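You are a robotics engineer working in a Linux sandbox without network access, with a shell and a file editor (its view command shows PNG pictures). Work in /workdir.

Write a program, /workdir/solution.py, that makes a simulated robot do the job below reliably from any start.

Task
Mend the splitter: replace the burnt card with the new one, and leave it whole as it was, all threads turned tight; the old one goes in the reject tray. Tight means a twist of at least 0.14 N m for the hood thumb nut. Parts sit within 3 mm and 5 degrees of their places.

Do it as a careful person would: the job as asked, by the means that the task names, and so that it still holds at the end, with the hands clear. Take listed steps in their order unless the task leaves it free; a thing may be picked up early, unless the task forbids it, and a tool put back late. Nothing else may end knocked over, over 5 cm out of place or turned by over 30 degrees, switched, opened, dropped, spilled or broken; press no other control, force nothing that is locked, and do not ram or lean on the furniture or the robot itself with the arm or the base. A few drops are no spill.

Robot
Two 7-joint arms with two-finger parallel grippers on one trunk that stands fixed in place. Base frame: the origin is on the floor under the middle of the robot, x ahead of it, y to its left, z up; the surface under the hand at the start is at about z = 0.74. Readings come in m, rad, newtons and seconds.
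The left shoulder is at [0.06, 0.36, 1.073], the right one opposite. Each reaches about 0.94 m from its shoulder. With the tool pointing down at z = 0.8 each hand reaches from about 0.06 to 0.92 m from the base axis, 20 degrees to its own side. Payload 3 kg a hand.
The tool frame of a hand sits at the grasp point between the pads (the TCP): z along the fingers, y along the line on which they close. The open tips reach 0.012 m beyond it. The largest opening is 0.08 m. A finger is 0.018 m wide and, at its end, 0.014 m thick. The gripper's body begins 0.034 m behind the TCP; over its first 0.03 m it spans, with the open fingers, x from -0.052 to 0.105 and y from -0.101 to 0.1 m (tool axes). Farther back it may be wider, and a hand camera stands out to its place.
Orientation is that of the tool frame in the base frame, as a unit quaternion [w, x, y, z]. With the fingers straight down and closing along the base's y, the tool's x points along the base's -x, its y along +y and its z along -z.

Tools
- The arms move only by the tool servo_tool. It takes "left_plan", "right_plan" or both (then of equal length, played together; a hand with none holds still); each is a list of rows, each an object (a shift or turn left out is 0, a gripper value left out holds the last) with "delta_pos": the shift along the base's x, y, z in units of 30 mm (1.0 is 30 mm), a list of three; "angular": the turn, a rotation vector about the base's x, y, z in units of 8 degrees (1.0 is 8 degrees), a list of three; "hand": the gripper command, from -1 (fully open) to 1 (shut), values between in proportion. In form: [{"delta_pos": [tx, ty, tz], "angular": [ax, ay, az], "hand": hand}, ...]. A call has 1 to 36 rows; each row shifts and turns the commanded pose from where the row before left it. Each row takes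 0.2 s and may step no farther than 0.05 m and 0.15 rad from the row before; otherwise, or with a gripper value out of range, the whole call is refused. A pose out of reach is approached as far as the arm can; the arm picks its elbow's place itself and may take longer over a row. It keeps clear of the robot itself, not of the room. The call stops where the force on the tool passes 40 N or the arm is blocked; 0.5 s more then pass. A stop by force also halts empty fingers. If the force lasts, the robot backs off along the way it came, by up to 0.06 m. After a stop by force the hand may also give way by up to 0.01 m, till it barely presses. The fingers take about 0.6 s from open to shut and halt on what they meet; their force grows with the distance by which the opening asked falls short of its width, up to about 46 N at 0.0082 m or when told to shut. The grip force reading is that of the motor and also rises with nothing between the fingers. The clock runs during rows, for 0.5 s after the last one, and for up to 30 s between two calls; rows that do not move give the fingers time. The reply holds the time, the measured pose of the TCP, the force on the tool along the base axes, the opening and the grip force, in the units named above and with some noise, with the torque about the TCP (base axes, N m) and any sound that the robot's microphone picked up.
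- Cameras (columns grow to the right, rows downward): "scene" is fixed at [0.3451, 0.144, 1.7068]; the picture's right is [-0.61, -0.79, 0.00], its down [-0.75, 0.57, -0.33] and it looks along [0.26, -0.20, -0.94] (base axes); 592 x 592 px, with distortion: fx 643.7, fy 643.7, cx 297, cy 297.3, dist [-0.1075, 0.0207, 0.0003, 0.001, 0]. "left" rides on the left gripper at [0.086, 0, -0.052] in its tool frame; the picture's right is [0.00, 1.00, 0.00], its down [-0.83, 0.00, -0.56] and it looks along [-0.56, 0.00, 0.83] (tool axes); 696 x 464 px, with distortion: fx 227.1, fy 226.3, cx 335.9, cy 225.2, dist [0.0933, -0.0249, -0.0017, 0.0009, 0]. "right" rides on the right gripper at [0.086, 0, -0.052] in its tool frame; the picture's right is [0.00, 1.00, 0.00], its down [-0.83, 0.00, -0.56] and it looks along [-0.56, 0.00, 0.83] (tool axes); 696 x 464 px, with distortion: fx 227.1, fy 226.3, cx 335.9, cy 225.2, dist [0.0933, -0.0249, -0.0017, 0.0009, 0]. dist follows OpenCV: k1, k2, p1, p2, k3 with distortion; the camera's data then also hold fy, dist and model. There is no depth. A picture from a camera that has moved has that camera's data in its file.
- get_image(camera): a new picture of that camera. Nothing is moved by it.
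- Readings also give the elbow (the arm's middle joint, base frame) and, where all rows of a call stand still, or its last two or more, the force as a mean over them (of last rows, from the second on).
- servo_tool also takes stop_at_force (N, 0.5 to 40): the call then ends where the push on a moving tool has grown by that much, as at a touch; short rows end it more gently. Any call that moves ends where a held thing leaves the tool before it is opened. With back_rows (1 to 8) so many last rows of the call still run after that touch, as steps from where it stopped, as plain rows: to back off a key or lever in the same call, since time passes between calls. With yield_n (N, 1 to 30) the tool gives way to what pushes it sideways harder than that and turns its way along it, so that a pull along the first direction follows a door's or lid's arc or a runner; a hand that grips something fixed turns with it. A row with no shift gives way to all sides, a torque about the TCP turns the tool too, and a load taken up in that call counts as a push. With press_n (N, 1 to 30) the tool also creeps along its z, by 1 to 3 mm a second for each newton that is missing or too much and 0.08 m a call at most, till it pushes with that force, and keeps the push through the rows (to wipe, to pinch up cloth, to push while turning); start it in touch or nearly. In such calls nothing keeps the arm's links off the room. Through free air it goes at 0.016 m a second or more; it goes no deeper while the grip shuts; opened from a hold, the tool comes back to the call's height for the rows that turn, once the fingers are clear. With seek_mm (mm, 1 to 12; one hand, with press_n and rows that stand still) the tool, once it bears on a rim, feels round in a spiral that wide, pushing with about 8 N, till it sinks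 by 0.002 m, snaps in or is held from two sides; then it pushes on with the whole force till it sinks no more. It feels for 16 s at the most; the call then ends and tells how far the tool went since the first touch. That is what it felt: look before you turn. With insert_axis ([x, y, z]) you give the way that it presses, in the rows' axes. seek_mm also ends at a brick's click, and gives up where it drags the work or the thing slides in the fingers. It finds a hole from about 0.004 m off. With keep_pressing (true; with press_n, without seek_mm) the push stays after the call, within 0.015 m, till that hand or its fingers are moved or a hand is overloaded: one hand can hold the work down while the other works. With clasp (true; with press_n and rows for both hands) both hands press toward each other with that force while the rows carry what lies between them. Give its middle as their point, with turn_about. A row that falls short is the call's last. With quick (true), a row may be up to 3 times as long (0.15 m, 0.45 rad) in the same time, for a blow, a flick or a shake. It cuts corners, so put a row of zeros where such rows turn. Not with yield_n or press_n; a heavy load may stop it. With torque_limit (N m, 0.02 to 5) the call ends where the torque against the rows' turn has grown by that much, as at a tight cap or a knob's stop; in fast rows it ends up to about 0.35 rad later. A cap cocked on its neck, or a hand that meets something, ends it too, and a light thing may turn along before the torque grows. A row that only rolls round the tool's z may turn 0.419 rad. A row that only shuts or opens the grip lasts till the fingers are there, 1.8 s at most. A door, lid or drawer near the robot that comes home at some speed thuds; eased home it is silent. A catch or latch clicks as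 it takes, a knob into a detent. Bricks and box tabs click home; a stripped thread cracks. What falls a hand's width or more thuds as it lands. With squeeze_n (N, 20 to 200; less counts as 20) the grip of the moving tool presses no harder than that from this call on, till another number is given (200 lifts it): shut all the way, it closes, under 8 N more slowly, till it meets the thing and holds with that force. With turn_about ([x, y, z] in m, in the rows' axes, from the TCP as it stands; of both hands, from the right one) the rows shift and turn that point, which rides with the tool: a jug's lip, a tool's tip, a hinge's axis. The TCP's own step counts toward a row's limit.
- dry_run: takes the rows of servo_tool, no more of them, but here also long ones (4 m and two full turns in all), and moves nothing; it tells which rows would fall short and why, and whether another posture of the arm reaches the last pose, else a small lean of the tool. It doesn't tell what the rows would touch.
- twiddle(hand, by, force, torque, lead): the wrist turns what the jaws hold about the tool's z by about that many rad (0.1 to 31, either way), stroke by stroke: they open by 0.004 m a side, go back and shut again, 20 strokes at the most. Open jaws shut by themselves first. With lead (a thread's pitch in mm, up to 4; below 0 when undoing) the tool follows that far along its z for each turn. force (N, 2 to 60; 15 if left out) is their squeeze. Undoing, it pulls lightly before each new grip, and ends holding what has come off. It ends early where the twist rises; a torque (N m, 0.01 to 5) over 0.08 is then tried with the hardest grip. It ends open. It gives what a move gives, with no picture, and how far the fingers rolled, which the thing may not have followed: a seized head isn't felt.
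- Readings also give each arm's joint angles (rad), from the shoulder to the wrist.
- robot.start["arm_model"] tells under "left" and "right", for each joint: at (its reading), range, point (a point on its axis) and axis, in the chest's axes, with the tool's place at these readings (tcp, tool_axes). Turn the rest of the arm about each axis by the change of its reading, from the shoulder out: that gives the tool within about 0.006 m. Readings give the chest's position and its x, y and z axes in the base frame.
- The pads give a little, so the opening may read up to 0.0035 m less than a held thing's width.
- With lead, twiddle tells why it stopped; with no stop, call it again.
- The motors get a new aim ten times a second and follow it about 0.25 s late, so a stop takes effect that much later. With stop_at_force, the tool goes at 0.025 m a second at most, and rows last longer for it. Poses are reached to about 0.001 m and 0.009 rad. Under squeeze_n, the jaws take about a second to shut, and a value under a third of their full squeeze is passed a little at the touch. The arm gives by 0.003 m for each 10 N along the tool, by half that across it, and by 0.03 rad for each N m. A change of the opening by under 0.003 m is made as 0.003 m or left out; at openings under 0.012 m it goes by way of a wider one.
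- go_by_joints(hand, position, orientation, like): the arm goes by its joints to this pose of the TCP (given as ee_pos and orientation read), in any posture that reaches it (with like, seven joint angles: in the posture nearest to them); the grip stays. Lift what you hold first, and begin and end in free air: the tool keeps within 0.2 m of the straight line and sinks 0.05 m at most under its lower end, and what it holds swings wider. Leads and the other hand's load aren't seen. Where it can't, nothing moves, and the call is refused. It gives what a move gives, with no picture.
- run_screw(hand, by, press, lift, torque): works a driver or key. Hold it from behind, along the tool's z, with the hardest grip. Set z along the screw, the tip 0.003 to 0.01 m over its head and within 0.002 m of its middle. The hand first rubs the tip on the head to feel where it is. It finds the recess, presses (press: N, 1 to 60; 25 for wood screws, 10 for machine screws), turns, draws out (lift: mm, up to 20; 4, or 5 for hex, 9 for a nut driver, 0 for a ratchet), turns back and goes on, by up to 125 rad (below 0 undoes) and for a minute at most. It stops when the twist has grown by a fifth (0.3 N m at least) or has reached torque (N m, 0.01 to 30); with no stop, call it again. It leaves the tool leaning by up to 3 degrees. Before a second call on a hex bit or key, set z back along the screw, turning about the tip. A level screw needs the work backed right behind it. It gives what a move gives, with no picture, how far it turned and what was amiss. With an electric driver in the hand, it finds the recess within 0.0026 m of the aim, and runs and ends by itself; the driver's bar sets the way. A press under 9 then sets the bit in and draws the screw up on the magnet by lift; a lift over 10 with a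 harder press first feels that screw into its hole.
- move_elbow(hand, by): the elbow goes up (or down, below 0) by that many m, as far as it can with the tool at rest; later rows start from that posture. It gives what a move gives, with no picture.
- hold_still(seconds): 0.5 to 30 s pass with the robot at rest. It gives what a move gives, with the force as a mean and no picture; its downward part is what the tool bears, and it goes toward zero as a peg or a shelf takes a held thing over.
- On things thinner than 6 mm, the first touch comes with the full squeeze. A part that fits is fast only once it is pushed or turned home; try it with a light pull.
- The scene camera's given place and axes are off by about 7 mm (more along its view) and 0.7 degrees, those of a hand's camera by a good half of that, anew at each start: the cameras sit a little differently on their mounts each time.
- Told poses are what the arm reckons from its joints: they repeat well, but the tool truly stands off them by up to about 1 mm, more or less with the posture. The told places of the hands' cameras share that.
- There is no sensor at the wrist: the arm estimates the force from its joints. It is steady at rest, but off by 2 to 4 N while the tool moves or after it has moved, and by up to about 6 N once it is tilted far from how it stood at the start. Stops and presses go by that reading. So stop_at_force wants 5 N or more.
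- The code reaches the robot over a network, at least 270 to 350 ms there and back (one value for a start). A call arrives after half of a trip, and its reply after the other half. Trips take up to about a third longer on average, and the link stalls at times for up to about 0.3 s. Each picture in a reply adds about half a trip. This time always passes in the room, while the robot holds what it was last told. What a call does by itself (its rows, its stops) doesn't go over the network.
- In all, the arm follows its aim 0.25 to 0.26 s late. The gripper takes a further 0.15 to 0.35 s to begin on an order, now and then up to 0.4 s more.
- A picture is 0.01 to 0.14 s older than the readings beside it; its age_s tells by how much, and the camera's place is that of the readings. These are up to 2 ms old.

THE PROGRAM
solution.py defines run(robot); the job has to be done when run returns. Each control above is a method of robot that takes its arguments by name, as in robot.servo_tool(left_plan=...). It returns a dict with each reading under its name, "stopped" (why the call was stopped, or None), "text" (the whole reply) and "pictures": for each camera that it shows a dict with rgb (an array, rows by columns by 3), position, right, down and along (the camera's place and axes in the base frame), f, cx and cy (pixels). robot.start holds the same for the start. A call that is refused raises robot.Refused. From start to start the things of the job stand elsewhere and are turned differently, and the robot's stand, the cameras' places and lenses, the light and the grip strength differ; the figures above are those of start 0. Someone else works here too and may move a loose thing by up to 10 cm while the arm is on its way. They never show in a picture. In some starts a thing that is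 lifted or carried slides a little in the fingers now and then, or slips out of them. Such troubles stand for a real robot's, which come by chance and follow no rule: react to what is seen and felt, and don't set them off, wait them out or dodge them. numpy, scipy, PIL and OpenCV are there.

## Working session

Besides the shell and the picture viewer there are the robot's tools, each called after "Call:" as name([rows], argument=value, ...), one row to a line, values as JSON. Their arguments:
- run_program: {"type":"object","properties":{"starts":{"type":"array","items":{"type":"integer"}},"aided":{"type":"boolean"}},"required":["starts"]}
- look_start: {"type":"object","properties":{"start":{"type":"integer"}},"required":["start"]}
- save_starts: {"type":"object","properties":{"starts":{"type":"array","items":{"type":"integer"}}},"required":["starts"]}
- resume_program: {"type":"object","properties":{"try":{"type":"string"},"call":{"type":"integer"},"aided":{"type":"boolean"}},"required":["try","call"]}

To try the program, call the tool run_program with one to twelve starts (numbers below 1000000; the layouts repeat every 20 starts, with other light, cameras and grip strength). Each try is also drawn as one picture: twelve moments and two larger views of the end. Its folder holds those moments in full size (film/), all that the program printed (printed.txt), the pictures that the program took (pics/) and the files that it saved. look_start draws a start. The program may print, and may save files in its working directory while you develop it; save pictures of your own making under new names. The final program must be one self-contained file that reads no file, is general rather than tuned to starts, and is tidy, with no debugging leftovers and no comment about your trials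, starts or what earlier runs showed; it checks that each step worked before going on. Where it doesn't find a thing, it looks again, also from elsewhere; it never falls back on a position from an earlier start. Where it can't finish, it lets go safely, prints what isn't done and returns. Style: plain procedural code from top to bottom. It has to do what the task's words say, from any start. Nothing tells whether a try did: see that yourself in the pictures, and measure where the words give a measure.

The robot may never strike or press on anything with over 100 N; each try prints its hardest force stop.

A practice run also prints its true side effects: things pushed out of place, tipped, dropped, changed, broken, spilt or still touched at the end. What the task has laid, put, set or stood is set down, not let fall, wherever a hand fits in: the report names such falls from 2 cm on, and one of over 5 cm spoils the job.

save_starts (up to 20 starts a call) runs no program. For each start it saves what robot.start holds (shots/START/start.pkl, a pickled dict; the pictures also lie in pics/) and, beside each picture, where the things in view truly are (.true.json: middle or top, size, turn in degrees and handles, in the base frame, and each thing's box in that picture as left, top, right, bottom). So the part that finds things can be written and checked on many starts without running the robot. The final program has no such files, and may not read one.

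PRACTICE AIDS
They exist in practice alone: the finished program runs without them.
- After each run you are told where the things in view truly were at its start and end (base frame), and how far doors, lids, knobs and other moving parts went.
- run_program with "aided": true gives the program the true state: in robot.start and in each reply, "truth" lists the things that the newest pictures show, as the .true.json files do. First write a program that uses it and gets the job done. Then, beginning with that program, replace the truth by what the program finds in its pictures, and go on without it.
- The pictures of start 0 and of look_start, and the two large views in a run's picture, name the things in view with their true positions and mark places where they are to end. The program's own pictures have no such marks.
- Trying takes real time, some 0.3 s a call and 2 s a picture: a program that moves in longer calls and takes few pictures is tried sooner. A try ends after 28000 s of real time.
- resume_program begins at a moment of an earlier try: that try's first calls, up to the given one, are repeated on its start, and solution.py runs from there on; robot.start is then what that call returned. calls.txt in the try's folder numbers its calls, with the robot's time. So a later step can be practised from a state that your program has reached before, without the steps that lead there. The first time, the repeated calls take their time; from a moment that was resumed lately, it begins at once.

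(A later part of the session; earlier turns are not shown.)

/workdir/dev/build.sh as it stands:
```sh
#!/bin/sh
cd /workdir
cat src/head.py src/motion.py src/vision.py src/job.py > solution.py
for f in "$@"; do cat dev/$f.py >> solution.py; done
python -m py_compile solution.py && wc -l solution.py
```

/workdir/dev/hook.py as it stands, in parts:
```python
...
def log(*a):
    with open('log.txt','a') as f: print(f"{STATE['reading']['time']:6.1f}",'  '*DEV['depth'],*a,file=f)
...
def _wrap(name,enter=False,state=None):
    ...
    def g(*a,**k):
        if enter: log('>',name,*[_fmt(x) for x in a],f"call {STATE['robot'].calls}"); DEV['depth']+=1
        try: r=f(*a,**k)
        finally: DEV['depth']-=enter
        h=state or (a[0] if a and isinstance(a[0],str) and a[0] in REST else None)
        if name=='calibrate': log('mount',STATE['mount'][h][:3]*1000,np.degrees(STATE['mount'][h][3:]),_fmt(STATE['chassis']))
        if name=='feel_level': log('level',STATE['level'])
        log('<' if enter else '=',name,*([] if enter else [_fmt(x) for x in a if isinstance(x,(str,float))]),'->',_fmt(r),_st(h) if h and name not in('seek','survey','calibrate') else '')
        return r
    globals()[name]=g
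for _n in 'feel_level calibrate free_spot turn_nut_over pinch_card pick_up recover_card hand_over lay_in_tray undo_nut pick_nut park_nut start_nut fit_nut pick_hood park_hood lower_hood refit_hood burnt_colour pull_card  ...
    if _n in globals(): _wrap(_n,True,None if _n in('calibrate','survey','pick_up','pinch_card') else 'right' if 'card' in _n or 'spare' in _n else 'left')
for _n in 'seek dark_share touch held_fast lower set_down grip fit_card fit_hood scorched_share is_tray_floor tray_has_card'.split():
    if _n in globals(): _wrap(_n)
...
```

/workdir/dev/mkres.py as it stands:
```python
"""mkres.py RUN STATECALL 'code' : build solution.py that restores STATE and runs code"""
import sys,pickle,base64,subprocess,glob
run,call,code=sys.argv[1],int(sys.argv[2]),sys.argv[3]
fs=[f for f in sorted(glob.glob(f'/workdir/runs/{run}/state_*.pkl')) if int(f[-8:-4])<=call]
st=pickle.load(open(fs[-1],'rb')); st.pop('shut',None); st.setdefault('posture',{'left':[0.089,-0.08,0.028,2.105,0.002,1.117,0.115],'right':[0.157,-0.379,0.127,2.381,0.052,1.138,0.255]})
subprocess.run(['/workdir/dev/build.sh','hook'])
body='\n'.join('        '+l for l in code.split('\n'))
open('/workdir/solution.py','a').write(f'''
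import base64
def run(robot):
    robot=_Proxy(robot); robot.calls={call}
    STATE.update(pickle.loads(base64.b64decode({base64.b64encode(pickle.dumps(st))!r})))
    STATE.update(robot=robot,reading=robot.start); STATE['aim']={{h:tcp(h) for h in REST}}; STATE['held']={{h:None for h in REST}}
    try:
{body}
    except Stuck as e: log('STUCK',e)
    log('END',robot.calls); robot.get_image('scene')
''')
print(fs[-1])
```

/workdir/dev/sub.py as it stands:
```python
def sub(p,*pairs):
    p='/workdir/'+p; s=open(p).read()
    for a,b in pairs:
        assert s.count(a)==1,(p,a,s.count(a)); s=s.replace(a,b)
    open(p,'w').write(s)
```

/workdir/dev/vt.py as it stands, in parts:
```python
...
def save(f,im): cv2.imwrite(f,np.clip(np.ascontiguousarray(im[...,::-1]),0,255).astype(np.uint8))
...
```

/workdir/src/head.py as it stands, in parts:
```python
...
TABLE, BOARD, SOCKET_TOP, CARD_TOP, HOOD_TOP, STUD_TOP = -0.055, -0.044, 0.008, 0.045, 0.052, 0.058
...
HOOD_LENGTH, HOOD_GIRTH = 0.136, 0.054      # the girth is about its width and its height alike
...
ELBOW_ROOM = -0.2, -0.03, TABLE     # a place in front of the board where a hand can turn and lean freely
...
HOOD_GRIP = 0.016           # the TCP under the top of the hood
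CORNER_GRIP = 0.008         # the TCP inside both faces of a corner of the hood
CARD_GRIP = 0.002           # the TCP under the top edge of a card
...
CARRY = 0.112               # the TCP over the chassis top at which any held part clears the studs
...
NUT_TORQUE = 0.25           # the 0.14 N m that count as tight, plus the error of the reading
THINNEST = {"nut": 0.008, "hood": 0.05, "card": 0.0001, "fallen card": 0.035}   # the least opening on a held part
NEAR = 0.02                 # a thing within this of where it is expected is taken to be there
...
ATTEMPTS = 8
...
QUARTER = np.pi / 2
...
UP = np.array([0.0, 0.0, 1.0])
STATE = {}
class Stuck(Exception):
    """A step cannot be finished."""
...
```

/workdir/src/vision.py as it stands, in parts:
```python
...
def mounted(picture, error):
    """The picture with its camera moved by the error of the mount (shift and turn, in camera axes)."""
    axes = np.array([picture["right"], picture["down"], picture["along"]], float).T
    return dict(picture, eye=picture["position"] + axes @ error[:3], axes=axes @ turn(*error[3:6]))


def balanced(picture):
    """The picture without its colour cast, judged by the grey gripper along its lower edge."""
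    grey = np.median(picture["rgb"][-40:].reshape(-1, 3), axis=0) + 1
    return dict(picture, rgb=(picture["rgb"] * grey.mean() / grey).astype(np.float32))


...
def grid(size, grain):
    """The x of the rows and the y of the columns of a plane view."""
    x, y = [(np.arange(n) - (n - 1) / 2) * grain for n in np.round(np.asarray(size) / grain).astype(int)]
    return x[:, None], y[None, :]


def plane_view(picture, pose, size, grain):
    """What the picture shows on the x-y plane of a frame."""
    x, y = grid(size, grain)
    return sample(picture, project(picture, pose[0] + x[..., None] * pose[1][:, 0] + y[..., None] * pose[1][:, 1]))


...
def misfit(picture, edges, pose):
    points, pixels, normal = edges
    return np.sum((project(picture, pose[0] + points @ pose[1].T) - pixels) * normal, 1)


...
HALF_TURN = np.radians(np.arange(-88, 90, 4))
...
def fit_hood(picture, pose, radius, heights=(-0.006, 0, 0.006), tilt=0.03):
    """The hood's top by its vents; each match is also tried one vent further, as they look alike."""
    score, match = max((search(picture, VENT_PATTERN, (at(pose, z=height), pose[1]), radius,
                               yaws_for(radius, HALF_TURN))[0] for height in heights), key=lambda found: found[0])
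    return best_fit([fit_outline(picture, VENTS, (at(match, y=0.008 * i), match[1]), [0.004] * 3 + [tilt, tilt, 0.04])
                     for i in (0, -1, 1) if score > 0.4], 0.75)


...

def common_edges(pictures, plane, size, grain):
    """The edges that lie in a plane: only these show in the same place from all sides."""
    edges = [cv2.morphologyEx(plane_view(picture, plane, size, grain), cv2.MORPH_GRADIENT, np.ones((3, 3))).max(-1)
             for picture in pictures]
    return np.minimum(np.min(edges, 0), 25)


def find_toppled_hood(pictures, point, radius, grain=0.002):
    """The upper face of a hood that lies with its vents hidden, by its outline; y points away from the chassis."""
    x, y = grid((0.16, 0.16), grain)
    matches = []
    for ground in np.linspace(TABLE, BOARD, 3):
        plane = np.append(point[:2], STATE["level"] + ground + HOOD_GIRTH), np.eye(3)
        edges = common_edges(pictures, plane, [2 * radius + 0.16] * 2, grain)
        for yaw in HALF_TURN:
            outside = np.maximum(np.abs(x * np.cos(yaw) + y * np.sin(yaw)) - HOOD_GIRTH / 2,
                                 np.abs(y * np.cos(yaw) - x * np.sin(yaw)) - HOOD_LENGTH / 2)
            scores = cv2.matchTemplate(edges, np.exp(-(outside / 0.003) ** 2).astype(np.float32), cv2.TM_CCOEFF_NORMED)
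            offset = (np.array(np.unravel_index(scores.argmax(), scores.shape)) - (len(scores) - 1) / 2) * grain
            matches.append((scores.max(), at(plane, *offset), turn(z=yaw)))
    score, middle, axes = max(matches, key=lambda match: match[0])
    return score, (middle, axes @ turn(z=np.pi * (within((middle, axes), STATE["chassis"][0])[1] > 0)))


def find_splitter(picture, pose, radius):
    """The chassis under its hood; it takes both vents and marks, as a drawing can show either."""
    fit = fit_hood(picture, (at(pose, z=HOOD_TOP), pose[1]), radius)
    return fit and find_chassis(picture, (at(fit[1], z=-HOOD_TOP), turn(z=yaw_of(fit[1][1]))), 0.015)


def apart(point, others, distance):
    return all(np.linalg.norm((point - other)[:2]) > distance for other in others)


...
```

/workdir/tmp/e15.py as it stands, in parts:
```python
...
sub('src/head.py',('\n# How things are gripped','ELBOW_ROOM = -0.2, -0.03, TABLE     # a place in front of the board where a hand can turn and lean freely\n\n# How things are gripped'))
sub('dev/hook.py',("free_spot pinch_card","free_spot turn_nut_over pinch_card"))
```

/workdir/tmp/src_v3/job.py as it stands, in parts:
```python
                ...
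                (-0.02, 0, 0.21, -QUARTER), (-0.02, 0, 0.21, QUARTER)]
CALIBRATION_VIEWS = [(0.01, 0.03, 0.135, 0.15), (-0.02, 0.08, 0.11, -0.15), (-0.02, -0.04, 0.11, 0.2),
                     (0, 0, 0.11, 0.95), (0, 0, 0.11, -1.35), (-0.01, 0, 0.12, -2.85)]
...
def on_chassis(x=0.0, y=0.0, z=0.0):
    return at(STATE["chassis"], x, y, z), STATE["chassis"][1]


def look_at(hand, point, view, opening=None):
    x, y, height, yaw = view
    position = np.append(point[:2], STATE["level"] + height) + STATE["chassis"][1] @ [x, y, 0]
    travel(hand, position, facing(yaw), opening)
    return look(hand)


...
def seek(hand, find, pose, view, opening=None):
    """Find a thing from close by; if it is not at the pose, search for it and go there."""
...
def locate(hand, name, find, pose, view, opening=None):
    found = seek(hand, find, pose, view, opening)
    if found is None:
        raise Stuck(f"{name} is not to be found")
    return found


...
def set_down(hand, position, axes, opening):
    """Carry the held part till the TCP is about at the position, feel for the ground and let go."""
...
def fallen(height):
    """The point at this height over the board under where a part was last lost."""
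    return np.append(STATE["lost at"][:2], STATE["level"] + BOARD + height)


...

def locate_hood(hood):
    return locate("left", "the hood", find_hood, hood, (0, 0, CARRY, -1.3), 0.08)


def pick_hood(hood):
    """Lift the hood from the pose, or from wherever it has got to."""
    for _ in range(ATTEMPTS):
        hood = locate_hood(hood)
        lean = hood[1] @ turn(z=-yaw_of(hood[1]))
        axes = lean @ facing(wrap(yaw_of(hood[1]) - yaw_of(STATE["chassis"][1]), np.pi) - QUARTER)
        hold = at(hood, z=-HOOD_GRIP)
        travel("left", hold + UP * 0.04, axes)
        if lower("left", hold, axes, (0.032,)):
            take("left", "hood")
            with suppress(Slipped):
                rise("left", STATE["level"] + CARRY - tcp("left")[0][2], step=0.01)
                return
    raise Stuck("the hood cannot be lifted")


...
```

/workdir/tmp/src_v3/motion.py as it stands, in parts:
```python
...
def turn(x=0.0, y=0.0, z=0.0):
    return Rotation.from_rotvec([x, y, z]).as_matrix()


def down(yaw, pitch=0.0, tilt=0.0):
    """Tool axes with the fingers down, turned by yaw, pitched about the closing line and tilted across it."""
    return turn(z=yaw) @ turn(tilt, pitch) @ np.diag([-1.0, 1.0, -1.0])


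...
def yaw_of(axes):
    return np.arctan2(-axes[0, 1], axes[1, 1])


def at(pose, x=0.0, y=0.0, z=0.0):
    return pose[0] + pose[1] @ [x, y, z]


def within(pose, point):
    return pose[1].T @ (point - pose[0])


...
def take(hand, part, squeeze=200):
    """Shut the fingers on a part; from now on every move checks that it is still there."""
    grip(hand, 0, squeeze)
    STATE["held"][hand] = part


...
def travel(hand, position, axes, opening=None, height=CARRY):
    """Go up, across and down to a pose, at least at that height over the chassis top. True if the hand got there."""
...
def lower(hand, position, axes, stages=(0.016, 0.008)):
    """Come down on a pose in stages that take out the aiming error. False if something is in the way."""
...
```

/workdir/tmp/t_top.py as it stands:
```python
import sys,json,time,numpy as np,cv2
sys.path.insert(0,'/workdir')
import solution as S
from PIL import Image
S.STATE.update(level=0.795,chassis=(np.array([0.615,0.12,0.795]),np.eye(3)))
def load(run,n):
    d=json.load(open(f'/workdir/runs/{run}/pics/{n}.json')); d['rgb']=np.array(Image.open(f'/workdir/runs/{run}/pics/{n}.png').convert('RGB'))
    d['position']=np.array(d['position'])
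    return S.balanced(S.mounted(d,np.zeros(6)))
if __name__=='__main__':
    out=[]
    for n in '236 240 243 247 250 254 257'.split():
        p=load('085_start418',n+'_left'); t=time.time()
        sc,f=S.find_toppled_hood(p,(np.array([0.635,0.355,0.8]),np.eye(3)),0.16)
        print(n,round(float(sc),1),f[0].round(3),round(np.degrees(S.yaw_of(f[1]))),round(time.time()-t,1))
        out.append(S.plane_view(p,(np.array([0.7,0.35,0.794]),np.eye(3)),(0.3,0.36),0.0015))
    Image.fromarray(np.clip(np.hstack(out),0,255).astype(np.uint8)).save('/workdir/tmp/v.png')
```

View /workdir/tmp/v.png

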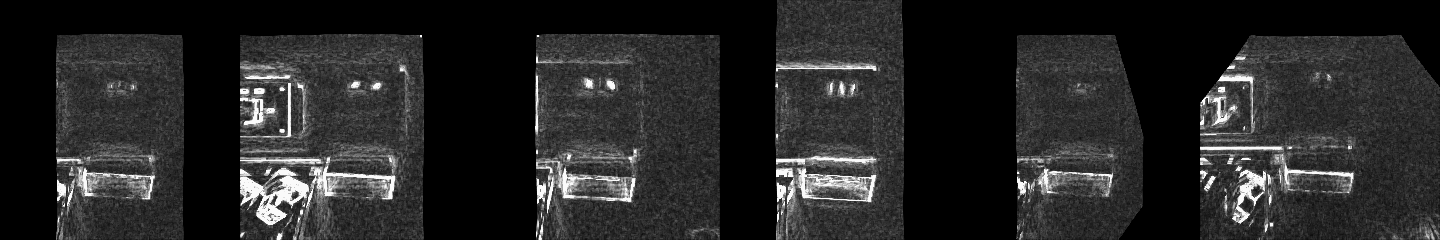

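```bash
cd /workdir && cp tmp/src_v3/vision.py src/vision.py && grep -n "^def \|^[A-Z_]* =" src/job.py | head -20 | tr '\n' ' ' && python - <<'E'
import sys; sys.path.insert(0,'dev')
from sub import sub
sub('src/head.py',('"hood": 0.05,','"hood": 0.045,'))
sub('src/vision.py',
("def find_splitter(picture, pose, radius):",'''def common_edges(pictures, plane, size, grain):
    """The edges in a plane, which alone show in the same place from all sides; those of the chassis are left out."""
    edges = [cv2.morphologyEx(plane_view(picture, plane, size, grain), cv2.MORPH_GRADIENT, np.ones((3, 3))).max(-1)
             for picture in pictures]
    (x, y), chassis = grid(size, grain), within(plane, STATE["chassis"][0])
    return np.clip(np.min(edges, 0) - 5, 0, 15) * ((np.abs(x - chassis[0]) > 0.07) | (np.abs(y - chassis[1]) > 0.1))


def find_toppled_hood(pictures, point, radius, grain=0.002):
    """The middle of a hood that lies with its vents hidden, by its upper face; y points away from the chassis."""
    x, y = grid((0.16, 0.16), grain)
    matches = []
    for ground in np.linspace(TABLE, BOARD, 3):
        plane = np.append(point[:2], STATE["level"] + ground + HOOD_GIRTH), STATE["chassis"][1]
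        edges = common_edges(pictures, plane, [2 * radius + 0.16] * 2, grain)
        for yaw in HALF_TURN:
            outside = np.maximum(np.abs(x * np.cos(yaw) + y * np.sin(yaw)) - HOOD_GIRTH / 2,
                                 np.abs(y * np.cos(yaw) - x * np.sin(yaw)) - HOOD_LENGTH / 2)
            outline = np.exp(-(outside / 0.003) ** 2).astype(np.float32)
            scores = cv2.matchTemplate(edges, outline / outline.sum(), cv2.TM_CCOEFF)
            offset = (np.array(np.unravel_index(scores.argmax(), scores.shape)) - (len(scores) - 1) / 2) * grain
            matches.append((scores.max(), (at(plane, *offset, -HOOD_GIRTH / 2), plane[1] @ turn(z=yaw))))
    score, hood = max(matches, key=lambda match: match[0])
    STATE["score"] = score
    return (hood[0], hood[1] @ turn(z=np.pi * (within(hood, STATE["chassis"][0])[1] > 0))) if score > 2 else None


def find_splitter(picture, pose, radius):'''))
sub('src/job.py',
("CALIBRATION_VIEWS = [","ROUND_VIEWS = [(-0.02, 0.05, 0.21, -QUARTER), (-0.04, 0, 0.21, 0), (-0.02, -0.05, 0.21, QUARTER)]\nCALIBRATION_VIEWS = ["),
('''def locate_hood(hood):
    return locate("left", "the hood", find_hood, hood, (0, 0, CARRY, -1.3), 0.08)
''','''def locate_toppled_hood(point):
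    for _ in range(4):
        hood = find_toppled_hood([look_at("left", point, view, 0.08) for view in ROUND_VIEWS], point, 0.16)
        if hood is None:
            break
        if not apart(hood[0], [point], NEAR):
            return hood
        point = hood[0]
    raise Stuck("the hood is not to be found")


def tip_hood(before, after):
    """Take the hood from one pose of its middle to another, by a corner. False if the fingers do not get there."""
    corner, slant = np.array([0, HOOD_LENGTH / 2 - CORNER_GRIP, HOOD_GIRTH / 2 - CORNER_GRIP]), down(QUARTER, 0.9)
    if not (travel("left", at(before, *corner) + UP * 0.05, before[1] @ slant, 0.08, 0.21)
            and lower("left", at(before, *corner), before[1] @ slant, (0.03,))):
        return False
    take("left", "hood")
    travel("left", at(after, *corner) + UP * 0.08, after[1] @ slant, height=0.21)
    set_down("left", at(after, *corner), after[1] @ slant, 0.08)
    return True


def roll_hood(hood):
    """Roll a toppled hood onto its next face: stand it on end, and lay it down from another side. Tells where."""
    spot, square = on_chassis(*ELBOW_ROOM)
    standing = [(spot + UP * HOOD_LENGTH / 2, square @ turn(z=yaw) @ turn(QUARTER)) for yaw in (np.pi, -QUARTER)]
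    try:
        if not tip_hood(hood, standing[0]):
            return hood[0]
        if not tip_hood(standing[1], (spot + UP * HOOD_GIRTH / 2, square)):
            raise Stuck("the hood cannot be laid down")
    except Slipped:
        return fallen(0)
    return spot


def locate_hood(hood):
    """The pose of the hood's top; a hood that has toppled is rolled till its vents are up."""
    for _ in range(ATTEMPTS):
        found = seek("left", find_hood, hood, (0, 0, CARRY, -1.3), 0.08)
        if found:
            return found
        point = roll_hood(locate_toppled_hood(hood[0]))
        hood = np.append(point[:2], STATE["level"] + TABLE + HOOD_TOP), STATE["chassis"][1]
    raise Stuck("the hood cannot be stood upright")
'''))
sub('dev/hook.py',("'feel_level calibrate free_spot","'locate_toppled_hood tip_hood roll_hood feel_level calibrate free_spot"),
("'seek dark_share","'find_toppled_hood seek dark_share"),
("        if name=='feel_level'","        if name=='find_toppled_hood': log('score',STATE.get('score'))\n        if name=='feel_level'"))
E
dev/build.sh && cat > tmp/t_top2.py <<'E'
from t_top import *
for ns in ('240 254 257','236 240 254 257'):
    ps=[load('085_start418',n+'_left') for n in ns.split()]
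    for pt,r in (([0.635,0.355,0.8],0.16),([0.58,0.355,0.8],0.08),([0.6,0.25,0.8],0.05)):
        f=S.find_toppled_hood(ps,np.array(pt),r)
        print(ns,round(float(S.STATE['score']),2),f and (f[0].round(3),round(np.degrees(S.yaw_of(f[1])))))
# mounts from the saved calibration pictures
import pickle
from scipy.optimize import least_squares
st=pickle.load(open(sorted(__import__('glob').glob('/workdir/runs/066_start246/state_*.pkl'))[-1],'rb'))
print({k:type(v).__name__ for k,v in st.items()})
ch=(np.array([0.615,0.12,0.795]),np.eye(3)); st['level']=0.795
for hand,ns in (('left','021 026 030 035 040 044'),('right','055 061 067 073 080 085')):
    hood=(ch[0]+[0,0,S.HOOD_TOP],ch[1])
    fits=[(p,S.fit_hood(p,hood,S.NEAR)) for p in [load('085_start418',f'{n}_{hand}') for n in ns.split()]]
    fits=[f for f in fits if f[1]]
    hat=lambda u:(S.at(hood,*u[6:8]),hood[1]@S.turn(z=u[8]))
    r=least_squares(lambda u:u[9]+np.concatenate([S.misfit(S.mounted(p,u),f[2],hat(u)) for p,f in fits]),np.zeros(10),x_scale='jac',loss='soft_l1',f_scale=0.3)
    st['mount'][hand]=r.x[:6]; print(hand,len(fits),r.x.round(4),np.percentile(abs(r.fun),90))
st['chassis']=ch; st['lost at']=np.array([0.635,0.355,0.907])
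pickle.dump(st,open('/workdir/runs/085_start418/state_0196.pkl','wb'))
E
cd tmp && python t_top2.py
```

```text
5:SURVEY_VIEWS = [(-0.04, 0, 0.21, 0), (-0.04, 0.12, 0.21, 0), (-0.04, -0.12, 0.21, 0), (-0.15, 0, 0.21, 0), 7:CALIBRATION_VIEWS = [(0.01, 0.03, 0.135, 0.15), (-0.02, 0.08, 0.11, -0.15), (-0.02, -0.04, 0.11, 0.2), 11:def facing(yaw=0.0, pitch=0.0, tilt=0.0): 16:def on_chassis(x=0.0, y=0.0, z=0.0): 20:def look_at(hand, point, view, opening=None): 27:def survey(hand, find, pose, radius=0.16): 36:def seek(hand, find, pose, view, opening=None): 49:def locate(hand, name, find, pose, view, opening=None): 56:def sight_chassis(hand, view=(0, 0, CARRY, 0.35)): 60:def feel_level(): 74:def calibrate(hand): 104:def free_spot(x, y, size): 118:def set_down(hand, position, axes, opening): 127:def fallen(height): 132:def overlap(position, axes, opening): 143:def grasps(point, opening, yaws): 149:def pick_up(hand, part, point, axes, opening, gap): 167:def stud(y, height): 172:def rewind(y, end): 179:def undo_nut(y): 1303 solution.py
240 254 257 3.98 (array([0.737, 0.353, 0.767]), 0)
240 254 257 1.63 None
240 254 257 1.75 None
236 240 254 257 3.77 (array([0.769, 0.347, 0.778]), -4)
236 240 254 257 1.17 None
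236 240 254 257 1.18 None
{'model': 'dict', 'sounds': 'str', 'level': 'float64', 'chassis': 'tuple', 'mount': 'dict', 'aim': 'dict', 'held': 'dict', 'posture': 'dict', 'lost at': 'ndarray'}
left 6 [-0.0018 -0.0015  0.0019 -0.0002 -0.0019  0.0043 -0.0009 -0.     -0.0003
  0.0743] 0.2372232557250794
right 6 [-0.0016  0.0008  0.0004  0.006   0.0037  0.0024  0.0001  0.0012  0.0014
  0.0751] 0.2367504514730731
```

```bash
cd /workdir && python dev/mkres.py 085_start418 196 "pick_hood((fallen(HOOD_TOP), np.eye(3)))
hood = park_hood(on_chassis(0.02,0.235,BOARD)[0])"
```

```text
1387 solution.py
/workdir/runs/085_start418/state_0196.pkl
```

Call:
resume_program(try="085_start418", call=196, aided=true)

```text
start 418: the program ran to its end; ended at 891 s after 118 calls; force stops 0; side effects: none; picture: runs/086_start418/film.png
truly, at the start (base frame, m): card hood middle [0.615, 0.12, 0.821], turned -90.0 degrees; card middle [0.58, -0.043, 0.777], turned -90.0 degrees; hood thumb nut middle [0.615, 0.176, 0.852], turned -90.0 degrees; hood thumb nut middle [0.615, 0.064, 0.852], turned -90.0 degrees; reject tray top [0.655, -0.135, 0.755], turned -90.0 degrees; reject tray middle [0.655, -0.135, 0.762], turned -90.0 degrees; splitter chassis middle [0.613, 0.12, 0.802], turned -90.0 degrees; repair board middle [0.625, 0.12, 0.751], turned -90.0 degrees; splitter leaflet middle [0.857, 0.043, 0.873], turned -90.0 degrees
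truly, at the end (base frame, m): card hood middle [0.413, 0.093, 0.808], turned 94.0 degrees; card middle [0.614, 0.148, 0.819], turned -90.0 degrees; card middle [0.58, -0.042, 0.777], turned -90.0 degrees; card middle [0.614, 0.088, 0.819], turned -90.0 degrees; hood thumb nut middle [0.566, 0.386, 0.756], turned 103.0 degrees; hood thumb nut middle [0.563, 0.336, 0.756], turned 113.0 degrees; burnt card middle [0.614, 0.118, 0.819], turned -90.0 degrees; reject tray top [0.655, -0.135, 0.755], turned -90.0 degrees; splitter leaflet middle [0.857, 0.043, 0.873], turned -90.0 degrees; splitter chassis middle [0.613, 0.12, 0.802], turned -90.0 degrees; repair board middle [0.625, 0.12, 0.751], turned -90.0 degrees; reject tray middle [0.655, -0.135, 0.762], turned -90.0 degrees
```

```bash
cd /workdir && grep -v "= grip\|fit_hood\|^ *[0-9.]* *pic [0-9]* call [0-9]* left \[[^]]*\] *$" runs/086_start418/log.txt | cut -c1-230 | head -80
```

```text
 375.2  > pick_hood [635. 355. 803.]r[0. 0. 0.] call 196
 378.2    pic 1 call 199 left [0.2331, 0.4991, 1.3131] hood[763, 350, 771]y-94t168 card[614, 148, 819]y-90t0 card[580, -42, 777]y-90t0 card[614, 88, 819]y-90t0 nut[566, 386, 756]y103t0 nut[563, 336, 756]y113t0 BURNT[614, 118, 819]
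 378.2    > survey left . [635. 355. 803.]r[0. 0. 0.] call 199
 532.7    < survey -> None 
 532.7    = seek left 0.0800 -> None 
 532.7    > locate_toppled_hood [635. 355. 803.] call 217
 571.7      score 4.5253854
 571.7      = find_toppled_hood 0.1600 -> [771.  349.  772.5]r[ 0.  0. -4.] 
 578.8      pic 11 call 229 left [0.285, 0.4911, 1.271] mug[970, 640, 787]y130t0
 588.7      score 6.5691714
 588.7      = find_toppled_hood 0.1600 -> [769. 349. 767.]r[ 0.  0. -4.] 
 588.7    < locate_toppled_hood -> [769. 349. 767.]r[ 0.  0. -4.] l p=[ 751.1  298.3 1005.1]r[ 0.1  0.1 89.8] F=[1.5, -3.9, 1.6] Mz=0.06 w=0.0799 g=0.1
 588.7    > roll_hood [769. 349. 767.]r[ 0.  0. -4.] call 235
 588.7      > tip_hood [769. 349. 767.]r[ 0.  0. -4.] [415.  90. 808.]r[  0.  127.3 127.3] call 235
 597.9        = lower left -> True l p=[773.9 407.8 785.9]r[-38.4  41.5  79.8] F=[-1.2, -1.3, 1.4] Mz=0.12 w=0.0799 g=0.0
 618.0        = touch left 0.0500 -> True l p=[417.2 109.6 869.5]r[-30.5 -30.2 -86.1] F=[-1.0, -1.4, 0.8] Mz=-0.05 w=0.057 g=42.9
 621.3        = set_down left 0.0800 -> None l p=[416.5 109.3 889.3]r[-30.5 -30.1 -86.2] F=[-1.0, -0.9, 0.6] Mz=-0.19 w=0.0799 g=0.0
 621.3      < tip_hood -> True l p=[416.5 109.3 889.3]r[-30.5 -30.1 -86.2] F=[-1.0, -0.9, 0.6] Mz=-0.19 w=0.0799 g=0.0
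 621.3      > tip_hood [415.  90. 808.]r[ 69.3 -69.3 -69.3] [415.  90. 767.]r[0. 0. 0.] call 249
 634.1        = lower left -> True l p=[396.   89.4 867.3]r[  0.4 -38.5  -0.1] F=[2.7, -3.4, 0.4] Mz=0.3 w=0.0799 g=0.1
 637.5        SLIPPED l p=[395.6  89.6 937.7]r[  0.1 -38.1   0.2] F=[2.4, -2.1, 1.6] Mz=0.01 w=0.0 g=32.0 ['stopped in row 4 (left hand): the held thing left the tool; the commanded pose is now the measured one'] call 256
 637.5    < roll_hood -> [395.6  89.6 751. ] l p=[395.6  89.6 937.7]r[  0.1 -38.1   0.2] F=[2.4, -2.1, 1.6] Mz=0.01 w=0.0 g=32.0
 642.6    pic 14 call 259 left [0.308, 0.56, 1.1429] hood[413, 93, 808]y94t90
 642.6    > survey left . [395.6  89.6 792. ]r[0. 0. 0.] call 259
 778.3    < survey -> None 
 778.3    = seek left 0.0800 -> None 
 778.3    > locate_toppled_hood [395.6  89.6 792. ] call 277
 825.3      score 5.4050255
 825.3      = find_toppled_hood 0.1600 -> [511.6 125.6 767. ]r[0. 0. 0.] 
 846.8      score 4.35248
 846.8      = find_toppled_hood 0.1600 -> [623.6 -22.4 772.5]r[  0.   0. -88.] 
 868.2      score 4.324569
 868.2      = find_toppled_hood 0.1600 -> [733.6  77.6 778. ]r[  0.   0. 180.] 
 888.4      EV l p=[ 714.    27.  1005.9]r[ 0.4  0.4 96.5] F=[2.0, -5.2, 3.7] Mz=-0.03 w=0.0799 g=0.0 {} ['left hand out of reach, approached as far as the arm can: row 34 (row 34: joint 7 at its end (1 is at the shoulder); short 
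 889.6      score 7.1997533
 889.6      = find_toppled_hood 0.1600 -> [761.6   7.6 767. ]r[  0.   0. 180.] 
 889.6  STUCK the hood is not to be found
 889.6  END 313
 889.6  pic 33 call 314 scene 
```

```bash
cd /workdir && grep "= grip" runs/086_start418/log.txt | cut -c1-200; python - <<'E'
import pickle,numpy as np
from PIL import Image
import sys; sys.path.insert(0,'/workdir/tmp')
ims=[pickle.load(open(f'/workdir/runs/086_start418/snap_{n:03d}.pkl','rb'))['rgb'] for n in (12,13,14)]
Image.fromarray(np.hstack(ims)).resize((1566,348)).save('/workdir/tmp/v.png')
E
nproc; uptime
```

```text
 599.8        = grip left -> None l p=[774.  408.  786.5]r[-38.6  41.5  79.7] F=[-2.3, -1.3, 4.0] Mz=0.04 w=0.0581 g=43.9
 619.5        = grip left 0.0800 -> None l p=[417.2 109.5 869.5]r[-30.4 -30.2 -86.1] F=[-1.0, -1.8, 0.1] Mz=-0.04 w=0.0799 g=0.1
 636.0        = grip left -> None l p=[395.7  89.9 867.3]r[  0.4 -38.4  -0.1] F=[2.2, -2.7, 0.2] Mz=-0.03 w=0.0518 g=44.0
2
 08:59:13 up 18:56,  0 users,  load average: 0.30, 0.41, 0.31
```

View /workdir/tmp/v.png

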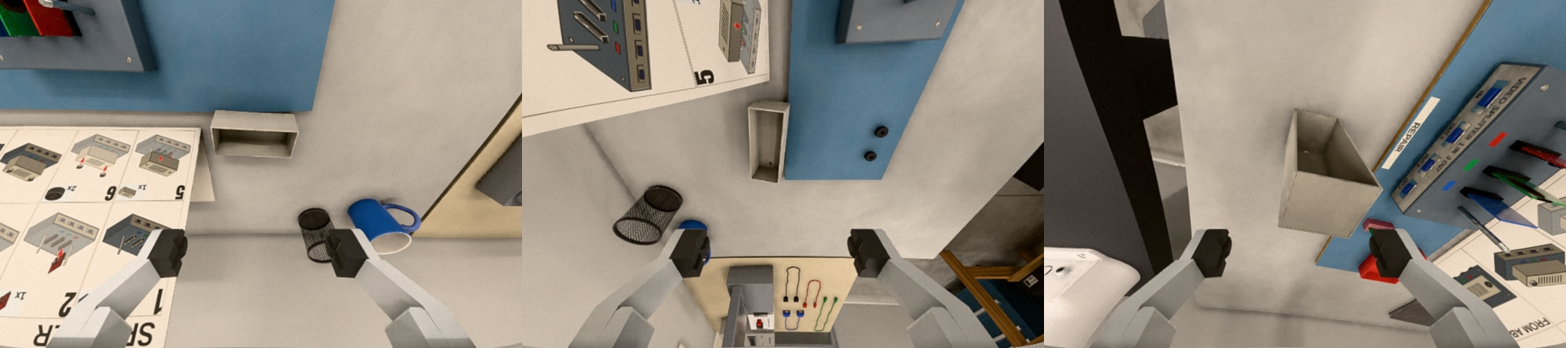

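```bash
cd /workdir && python - <<'E'
import sys,re; sys.path.insert(0,'dev')
from sub import sub
s=open('src/vision.py').read()
a=s.index('def find_toppled_hood'); b=s.index('def find_splitter')
s=s[:a]+'''def find_toppled_hood(pictures, point, radius, grain=0.002):
    """The middle of a hood that lies with its vents hidden, by the four sides of its upper face."""
    x, y = grid((0.16, 0.16), grain)
    matches = []
    for ground in np.linspace(TABLE, BOARD, 3):
        plane = np.append(point[:2], STATE["level"] + ground + HOOD_GIRTH), STATE["chassis"][1]
        edges = cv2.dilate(common_edges(pictures, plane, [2 * radius + 0.16] * 2, grain), np.ones((3, 3)))
        for yaw in HALF_TURN:
            across, along = x * np.cos(yaw) + y * np.sin(yaw), y * np.cos(yaw) - x * np.sin(yaw)
            sides = [(np.abs(a - sign * half) < 0.003) & (np.abs(b) < other - 0.004) for sign in (1, -1)
                     for a, b, half, other in ((across, along, HOOD_GIRTH / 2, HOOD_LENGTH / 2),
                                               (along, across, HOOD_LENGTH / 2, HOOD_GIRTH / 2))]
            scores = np.min([cv2.matchTemplate(edges, np.float32(side / side.sum()), cv2.TM_CCOEFF)
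                             for side in sides], 0)
            offset = (np.array(np.unravel_index(scores.argmax(), scores.shape)) - (len(scores) - 1) / 2) * grain
            matches.append((scores.max(), (at(plane, *offset, -HOOD_GIRTH / 2), plane[1] @ turn(z=yaw))))
    score, hood = max(matches, key=lambda match: match[0])
    STATE["score"] = score
    return hood if score > 0 else None


'''+s[b:]
open('src/vision.py','w').write(s)
sub('src/head.py',("CORNER_GRIP = 0.008 ","CORNER_GRIP = 0.005 "))
s=open('src/job.py').read()
a=s.index('def locate_toppled_hood'); b=s.index('def pick_hood')
s=s[:a]+'''def locate_toppled_hood(point):
    """The pose of the middle of a lying hood, with y pointing away from the chassis."""
    for _ in range(4):
        hood = find_toppled_hood([look_at("left", point, view, 0.08) for view in ROUND_VIEWS], point, 0.16)
        if hood is None:
            break
        if not apart(hood[0], [point], NEAR):
            return hood[0], hood[1] @ turn(z=np.pi * (within(hood, STATE["chassis"][0])[1] > 0))
        point = hood[0]
    raise Stuck("the hood is not to be found")


def locate_upended_hood(middle):
    """The pose of the middle of a hood that stands on end there, with z out of its vents; None if none does."""
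    for yaw in (0, -QUARTER, np.pi, QUARTER):
        axes = STATE["chassis"][1] @ turn(z=yaw) @ turn(QUARTER)
        picture = look_at("left", at((middle, axes), z=0.08), (0, 0, CARRY, yaw + QUARTER), 0.08)
        fit = fit_hood(picture, (at((middle, axes), z=HOOD_GIRTH / 2), axes), NEAR, tilt=0.08)
        if fit:
            return np.append(at(fit[1], z=-HOOD_GIRTH / 2)[:2], middle[2]), axes
    return None


def tip_hood(before, after):
    """Take the hood by a corner from one pose of its middle to another. True if it got there."""
    corner, slant = (0, HOOD_LENGTH / 2 - CORNER_GRIP, HOOD_GIRTH / 2 - CORNER_GRIP), down(QUARTER, 0.9)
    STATE["lost at"] = before[0]
    if (travel("left", at(before, *corner) + UP * 0.05, before[1] @ slant, 0.08, 0.21)
            and lower("left", at(before, *corner), before[1] @ slant, (0.03,))):
        take("left", "hood")
        with suppress(Slipped):
            travel("left", at(after, *corner) + UP * 0.08, after[1] @ slant, height=0.21)
            set_down("left", at(after, *corner), after[1] @ slant, 0.08)
            STATE["lost at"] = after[0]
            return True
    return False


def right_hood(point):
    """Stand a toppled hood on end in front of the board, then lay it down there with its vents up."""
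    spot, square = on_chassis(*ELBOW_ROOM)
    middle = spot + UP * HOOD_LENGTH / 2
    tip_hood(locate_toppled_hood(point), (middle, square @ turn(z=np.pi) @ turn(QUARTER)))
    for _ in range(ATTEMPTS):
        upended = locate_upended_hood(middle)
        if upended is None or tip_hood(upended, (spot + UP * HOOD_GIRTH / 2, square)):
            return


def locate_hood(hood):
    """The pose of the hood's top, once its vents are up."""
    for _ in range(ATTEMPTS):
        found = seek("left", find_hood, hood, (0, 0, CARRY, -1.3), 0.08)
        if found:
            return found
        right_hood(hood[0])
        hood = fallen(HOOD_TOP + TABLE - BOARD), STATE["chassis"][1]
    raise Stuck("the hood cannot be stood upright")


'''+s[b:]
open('src/job.py','w').write(s)
sub('dev/hook.py',("tip_hood roll_hood","tip_hood right_hood locate_upended_hood"))
E
dev/build.sh && cat > tmp/t_top3.py <<'E'
from t_top import *
import pickle
def snap(run,n):
    d=pickle.load(open(f'/workdir/runs/{run}/snap_{n:03d}.pkl','rb')); return S.balanced(S.mounted(d,d['mount']))
if __name__=='__main__':
  out=[]
  for n,pt in ((8,(635,355)),(11,(771,349)),(21,(396,90)),(24,(512,126)),(27,(624,-22)),(30,(734,78))):
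    ps=[snap('086_start418',n+i) for i in range(3)]; t=time.time(); p=np.array([*pt,0])/1000
    f=S.find_toppled_hood(ps,p,0.16)
    print(n,round(float(S.STATE['score']),2),f and (f[0].round(3),round(np.degrees(S.yaw_of(f[1])))),round(time.time()-t,1))
    out.append(S.common_edges(ps,(p+[0,0,0.798],np.eye(3)),(0.48,0.48),0.002)*16)
  Image.fromarray(np.clip(np.hstack(out),0,255).astype(np.uint8)).save('/workdir/tmp/v.png')
E
cd tmp && python t_top3.py
```

```text
1317 solution.py
8 3.39 (array([0.773, 0.229, 0.767]), 68) 0.4
11 7.24 (array([0.767, 0.345, 0.767]), -4) 0.4
21 2.55 (array([0.518, 0.118, 0.773]), -4) 0.4
24 1.68 (array([ 0.652, -0.034,  0.773]), -64) 0.3
27 4.12 (array([0.748, 0.012, 0.773]), -16) 0.3
30 4.93 (array([0.77 , 0.162, 0.778]), -24) 0.3
```

View /workdir/tmp/v.png

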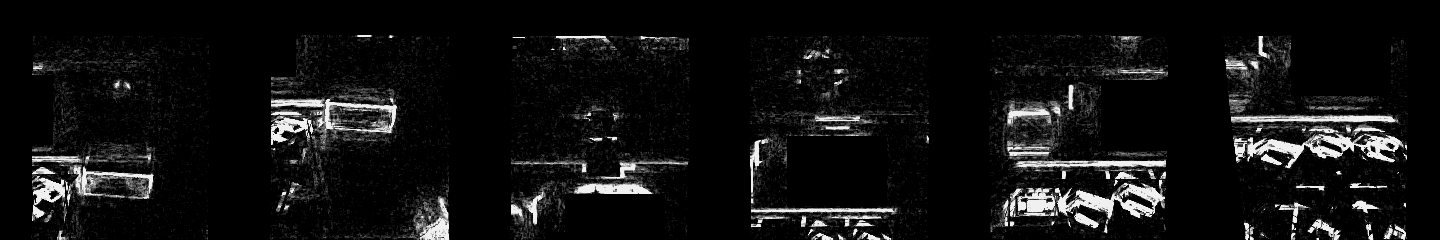

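```bash
cd /workdir && python - <<'E'
import sys,re; sys.path.insert(0,'dev')
from sub import sub
s=open('src/vision.py').read()
a=s.index('def find_toppled_hood'); b=s.index('def find_splitter')
s=s[:a]+'''def find_toppled_hood(pictures, point, radius, grain=0.002):
    """The best match, as (score, pose of its middle), for a lying hood: four edges round a plain upper face."""
    x, y = grid((0.16, 0.16), grain)
    matches = []
    for ground in np.linspace(TABLE, BOARD, 3):
        plane = np.append(point[:2], STATE["level"] + ground + HOOD_GIRTH), STATE["chassis"][1]
        edges = common_edges(pictures, plane, [2 * radius + 0.16] * 2, grain)
        for yaw in HALF_TURN:
            across, along = x * np.cos(yaw) + y * np.sin(yaw), y * np.cos(yaw) - x * np.sin(yaw)
            beyond = np.array([across, along, -across, -along]) - np.tile([HOOD_GIRTH, HOOD_LENGTH], 2)[:, None, None] / 2
            sides, face = (np.abs(beyond) < 0.003) & (beyond.max(0) < 0.003), beyond.max(0) < -0.008
            scores = np.min([cv2.matchTemplate(edges, np.float32(side / side.sum() - face / face.sum()), cv2.TM_CCORR)
                             for side in sides], 0)
            offset = (np.array(np.unravel_index(scores.argmax(), scores.shape)) - (len(scores) - 1) / 2) * grain
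            matches.append((scores.max(), (at(plane, *offset, -HOOD_GIRTH / 2), plane[1] @ turn(z=yaw))))
    return max(matches, key=lambda match: match[0])


'''+s[b:]
open('src/vision.py','w').write(s)
E
dev/build.sh && cat > tmp/t_top4.py <<'E'
from t_top3 import *
import itertools
def ce(pictures, plane, size, grain):
    edges = [cv2.morphologyEx(S.plane_view(picture, plane, size, grain), cv2.MORPH_GRADIENT, np.ones((K, K))).max(-1) for picture in pictures]
    (x, y), chassis = S.grid(size, grain), S.within(plane, S.STATE["chassis"][0])
    return np.clip(np.min(edges, 0) - LO, 0, HI) * ((np.abs(x - chassis[0]) > 0.07) | (np.abs(y - chassis[1]) > 0.1))
S.common_edges=ce
for K,LO,HI in ((3,5,15),(3,5,30),(3,0,20),(4,5,20),(5,6,20),(5,8,30)):
  r=[]
  for n,pt in ((8,(635,355)),(11,(771,349)),(21,(396,90)),(24,(512,126)),(27,(624,-22)),(30,(734,78))):
    ps=[snap('086_start418',n+i) for i in range(3)]; p=np.array([*pt,0])/1000
    sc,f=S.find_toppled_hood(ps,p,0.16)
    r.append(f"{sc:.1f}@{round(f[0][0]*1000)},{round(f[0][1]*1000)},{round(np.degrees(S.yaw_of(f[1])))}")
  print(K,LO,HI,*r)
E
cd tmp && python t_top4.py
```

```text
1314 solution.py
3 5 15 1.0@637,389,84 4.1@767,347,-4 2.0@446,92,88 1.6@450,74,72 5.4@754,10,-12 5.0@756,10,0
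3 5 30 1.2@795,249,84 8.2@767,347,-4 3.6@540,18,48 2.7@640,2,-28 6.9@748,12,-12 8.4@760,8,0
3 0 20 1.2@549,297,8 4.0@767,345,-4 2.1@448,92,88 1.8@450,74,72 5.7@750,12,-12 5.2@756,10,0
4 5 20 1.8@545,297,4 7.1@769,351,-4 3.9@448,94,88 2.8@450,74,72 8.0@754,10,-12 7.1@758,8,0
5 6 20 2.7@735,353,0 7.1@767,343,-4 5.1@448,94,88 3.7@446,74,68 9.1@752,10,-12 6.8@756,28,0
5 8 30 2.4@639,389,84 13.3@767,345,-4 5.9@444,94,88 4.2@450,74,72 11.4@748,-30,12 10.6@756,8,0
```

```bash
cd /workdir && python dev/mkres.py 085_start418 196 "V=[(-0.06,0.05,0.21,-QUARTER),(0.03,0.05,0.21,-QUARTER),(-0.04,0.06,0.21,0),(-0.04,-0.06,0.21,0),(0.03,-0.05,0.21,QUARTER)]
def shots(p):
    log('ROUND',p,DEV['n']+1)
    for v in V: look_at('left',np.array(p),v,0.08)
shots([0.635,0.355,0.8]); shots([0.767,0.347,0.8])
spot, square = on_chassis(*ELBOW_ROOM); middle = spot + UP * HOOD_LENGTH / 2
stand=(middle, square @ turn(z=np.pi) @ turn(QUARTER))
tip_hood((np.array([0.767,0.347,0.767]),turn(z=-0.07)),stand)
up=locate_upended_hood(middle)
side=(on_chassis(0.04,0.22,BOARD+0.027)[0],turn(z=0.3))
tip_hood((up[0],up[1]@turn(y=-QUARTER)),side)
shots([0.615,0.28,0.8]); shots(side[0])
tip_hood(side,stand)
up=locate_upended_hood(middle)
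side=(on_chassis(-0.17,0.2,TABLE+0.027)[0],turn(z=0.5))
tip_hood((up[0],up[1]@turn(y=QUARTER)),side)
shots([0.56,0.28,0.8]); shots(side[0])"
```

```text
1398 solution.py
/workdir/runs/085_start418/state_0196.pkl
```

Call:
resume_program(try="085_start418", call=196, aided=true)

```text
start 418: the program crashed; ended at 452 s after 48 calls; force stops 0; side effects: none; picture: runs/087_start418/film.png
truly, at the start (base frame, m): card hood middle [0.615, 0.12, 0.821], turned -90.0 degrees; card middle [0.58, -0.043, 0.777], turned -90.0 degrees; hood thumb nut middle [0.615, 0.176, 0.852], turned -90.0 degrees; hood thumb nut middle [0.615, 0.064, 0.852], turned -90.0 degrees; reject tray top [0.655, -0.135, 0.755], turned -90.0 degrees; reject tray middle [0.655, -0.135, 0.762], turned -90.0 degrees; splitter chassis middle [0.613, 0.12, 0.802], turned -90.0 degrees; repair board middle [0.625, 0.12, 0.751], turned -90.0 degrees; splitter leaflet middle [0.857, 0.043, 0.873], turned -90.0 degrees
truly, at the end (base frame, m): card hood middle [0.606, 0.379, 0.777], turned -90.0 degrees; card middle [0.614, 0.148, 0.819], turned -90.0 degrees; card middle [0.58, -0.042, 0.777], turned -90.0 degrees; card middle [0.614, 0.088, 0.819], turned -90.0 degrees; hood thumb nut middle [0.563, 0.336, 0.756], turned 113.0 degrees; burnt card middle [0.614, 0.118, 0.819], turned -90.0 degrees; reject tray top [0.655, -0.135, 0.755], turned -90.0 degrees; splitter chassis middle [0.613, 0.12, 0.802], turned -90.0 degrees; repair board middle [0.625, 0.12, 0.751], turned -90.0 degrees; reject tray middle [0.655, -0.135, 0.762], turned -90.0 degrees; splitter leaflet middle [0.857, 0.043, 0.873], turned -90.0 degrees
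Traceback (most recent call last):
  File "solution.py", line 1416, in run
    tip_hood((up[0],up[1]@turn(y=-QUARTER)),side)
              ~~^^^
TypeError: 'NoneType' object is not subscriptable
```

```bash
cd /workdir && grep -E "ROUND|hood|SLIP|EV|grip left ->" runs/087_start418/log.txt | sed 's/ F=.*Mz=[-0-9.]*//; s/card\[[^]]*\]y-90t0//g; s/nut\[[^]]*\]y[0-9]*t0//g' | cut -c1-150 | head -60
```

```text
 374.8  ROUND [0.635, 0.355, 0.8] 1
 376.4  EV l p=[ 575.6  404.9 1004.5]r[  0.5   0.1 -90.2] w=0.0799 g=0.1 {} ['heard: thud']
 377.6  pic 1 call 199 left [0.1331, 0.4951, 1.3611] hood[606, 379, 777]y-90t0      BURNT[614, 118, 819]y-90t0 chassis[613, 120, 802]y-90t0 tray[655, 
 393.8  ROUND [0.767, 0.347, 0.8] 6
 417.1  > tip_hood [767. 347. 767.]r[ 0.  0. -4.] [415.  90. 808.]r[  0.  127.3 127.3] call 226
 428.0    = grip left -> None l p=[771.6 409.7 789.2]r[-38.5  41.3  79.5] w=0.0 g=33.9
 430.6    SLIPPED l p=[ 771.3  410.  1005.1]r[-38.4  41.1  79.7] w=0.0 g=34.1 [] call 232
 430.6  < tip_hood -> False l p=[ 771.3  410.  1005.1]r[-38.4  41.1  79.7] w=0.0 g=34.1
 430.6  > locate_upended_hood [415.  90. 808.] call 232
 436.9    = fit_hood 0.0200 -> None 
 442.0    = fit_hood 0.0200 -> None 
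 446.9    = fit_hood 0.0200 -> None 
 451.8    = fit_hood 0.0200 -> None 
 451.8  < locate_upended_hood -> None l p=[495.   90.4 906.8]r[  0.5  -0.2 180. ] w=0.0799 g=0.1
```

```bash
cd /workdir && sed -i 's/robot.calls=196/robot.calls=199/' solution.py
```

```text
(no output)
```

Call:
resume_program(try="085_start418", call=199, aided=true)

```text
start 418: the program crashed; ended at 457 s after 48 calls; force stops 0; side effects: none; picture: runs/088_start418/film.png
truly, at the start (base frame, m): card hood middle [0.615, 0.12, 0.821], turned -90.0 degrees; card middle [0.58, -0.043, 0.777], turned -90.0 degrees; hood thumb nut middle [0.615, 0.176, 0.852], turned -90.0 degrees; hood thumb nut middle [0.615, 0.064, 0.852], turned -90.0 degrees; reject tray top [0.655, -0.135, 0.755], turned -90.0 degrees; reject tray middle [0.655, -0.135, 0.762], turned -90.0 degrees; splitter chassis middle [0.613, 0.12, 0.802], turned -90.0 degrees; repair board middle [0.625, 0.12, 0.751], turned -90.0 degrees; splitter leaflet middle [0.857, 0.043, 0.873], turned -90.0 degrees
truly, at the end (base frame, m): card hood middle [0.634, 0.356, 0.777], turned -81.0 degrees; card middle [0.614, 0.148, 0.819], turned -90.0 degrees; card middle [0.58, -0.042, 0.777], turned -90.0 degrees; card middle [0.614, 0.088, 0.819], turned -90.0 degrees; hood thumb nut middle [0.566, 0.386, 0.756], turned 103.0 degrees; hood thumb nut middle [0.563, 0.336, 0.756], turned 113.0 degrees; burnt card middle [0.614, 0.118, 0.819], turned -90.0 degrees; reject tray top [0.655, -0.135, 0.755], turned -90.0 degrees; splitter chassis middle [0.613, 0.12, 0.802], turned -90.0 degrees; repair board middle [0.625, 0.12, 0.751], turned -90.0 degrees; reject tray middle [0.655, -0.135,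 0.762], turned -90.0 degrees; splitter leaflet middle [0.857, 0.043, 0.873], turned -90.0 degrees
Traceback (most recent call last):
  File "solution.py", line 1416, in run
    tip_hood((up[0],up[1]@turn(y=-QUARTER)),side)
              ~~^^^
TypeError: 'NoneType' object is not subscriptable
```

```bash
cd /workdir && grep -E "ROUND|hood|SLIP|EV|grip left ->" runs/088_start418/log.txt | sed 's/ F=.*Mz=[-0-9.]*//; s/card\[[^]]*\]y-90t0//g; s/nut\[[^]]*\]y[0-9]*t0//g' | cut -c1-150 | head -60
```

```text
 377.8  ROUND [0.635, 0.355, 0.8] 1
 380.9  pic 1 call 202 left [0.1329, 0.492, 1.3631] hood[634, 356, 777]y-81t0      BURNT[614, 118, 819]y-90t0 chassis[613, 120, 802]y-90t0 tray[655, -
 397.0  ROUND [0.767, 0.347, 0.8] 6
 420.2  > tip_hood [767. 347. 767.]r[ 0.  0. -4.] [415.  90. 808.]r[  0.  127.3 127.3] call 229
 432.4    = grip left -> None l p=[771.9 409.4 789.5]r[-38.3  41.1  79.8] w=0.0 g=33.4
 435.0    SLIPPED l p=[ 771.8  410.2 1004.9]r[-38.1  41.1  79.9] w=0.0 g=34.1 [] call 235
 435.0  < tip_hood -> False l p=[ 771.8  410.2 1004.9]r[-38.1  41.1  79.9] w=0.0 g=34.1
 435.0  > locate_upended_hood [415.  90. 808.] call 235
 441.4    = fit_hood 0.0200 -> None 
 446.4    = fit_hood 0.0200 -> None 
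 451.2    = fit_hood 0.0200 -> None 
 456.1    = fit_hood 0.0200 -> None 
 456.1  < locate_upended_hood -> None l p=[495.4  89.8 907.4]r[  -0.2    0.2 -179.9] w=0.0799 g=0.1
```

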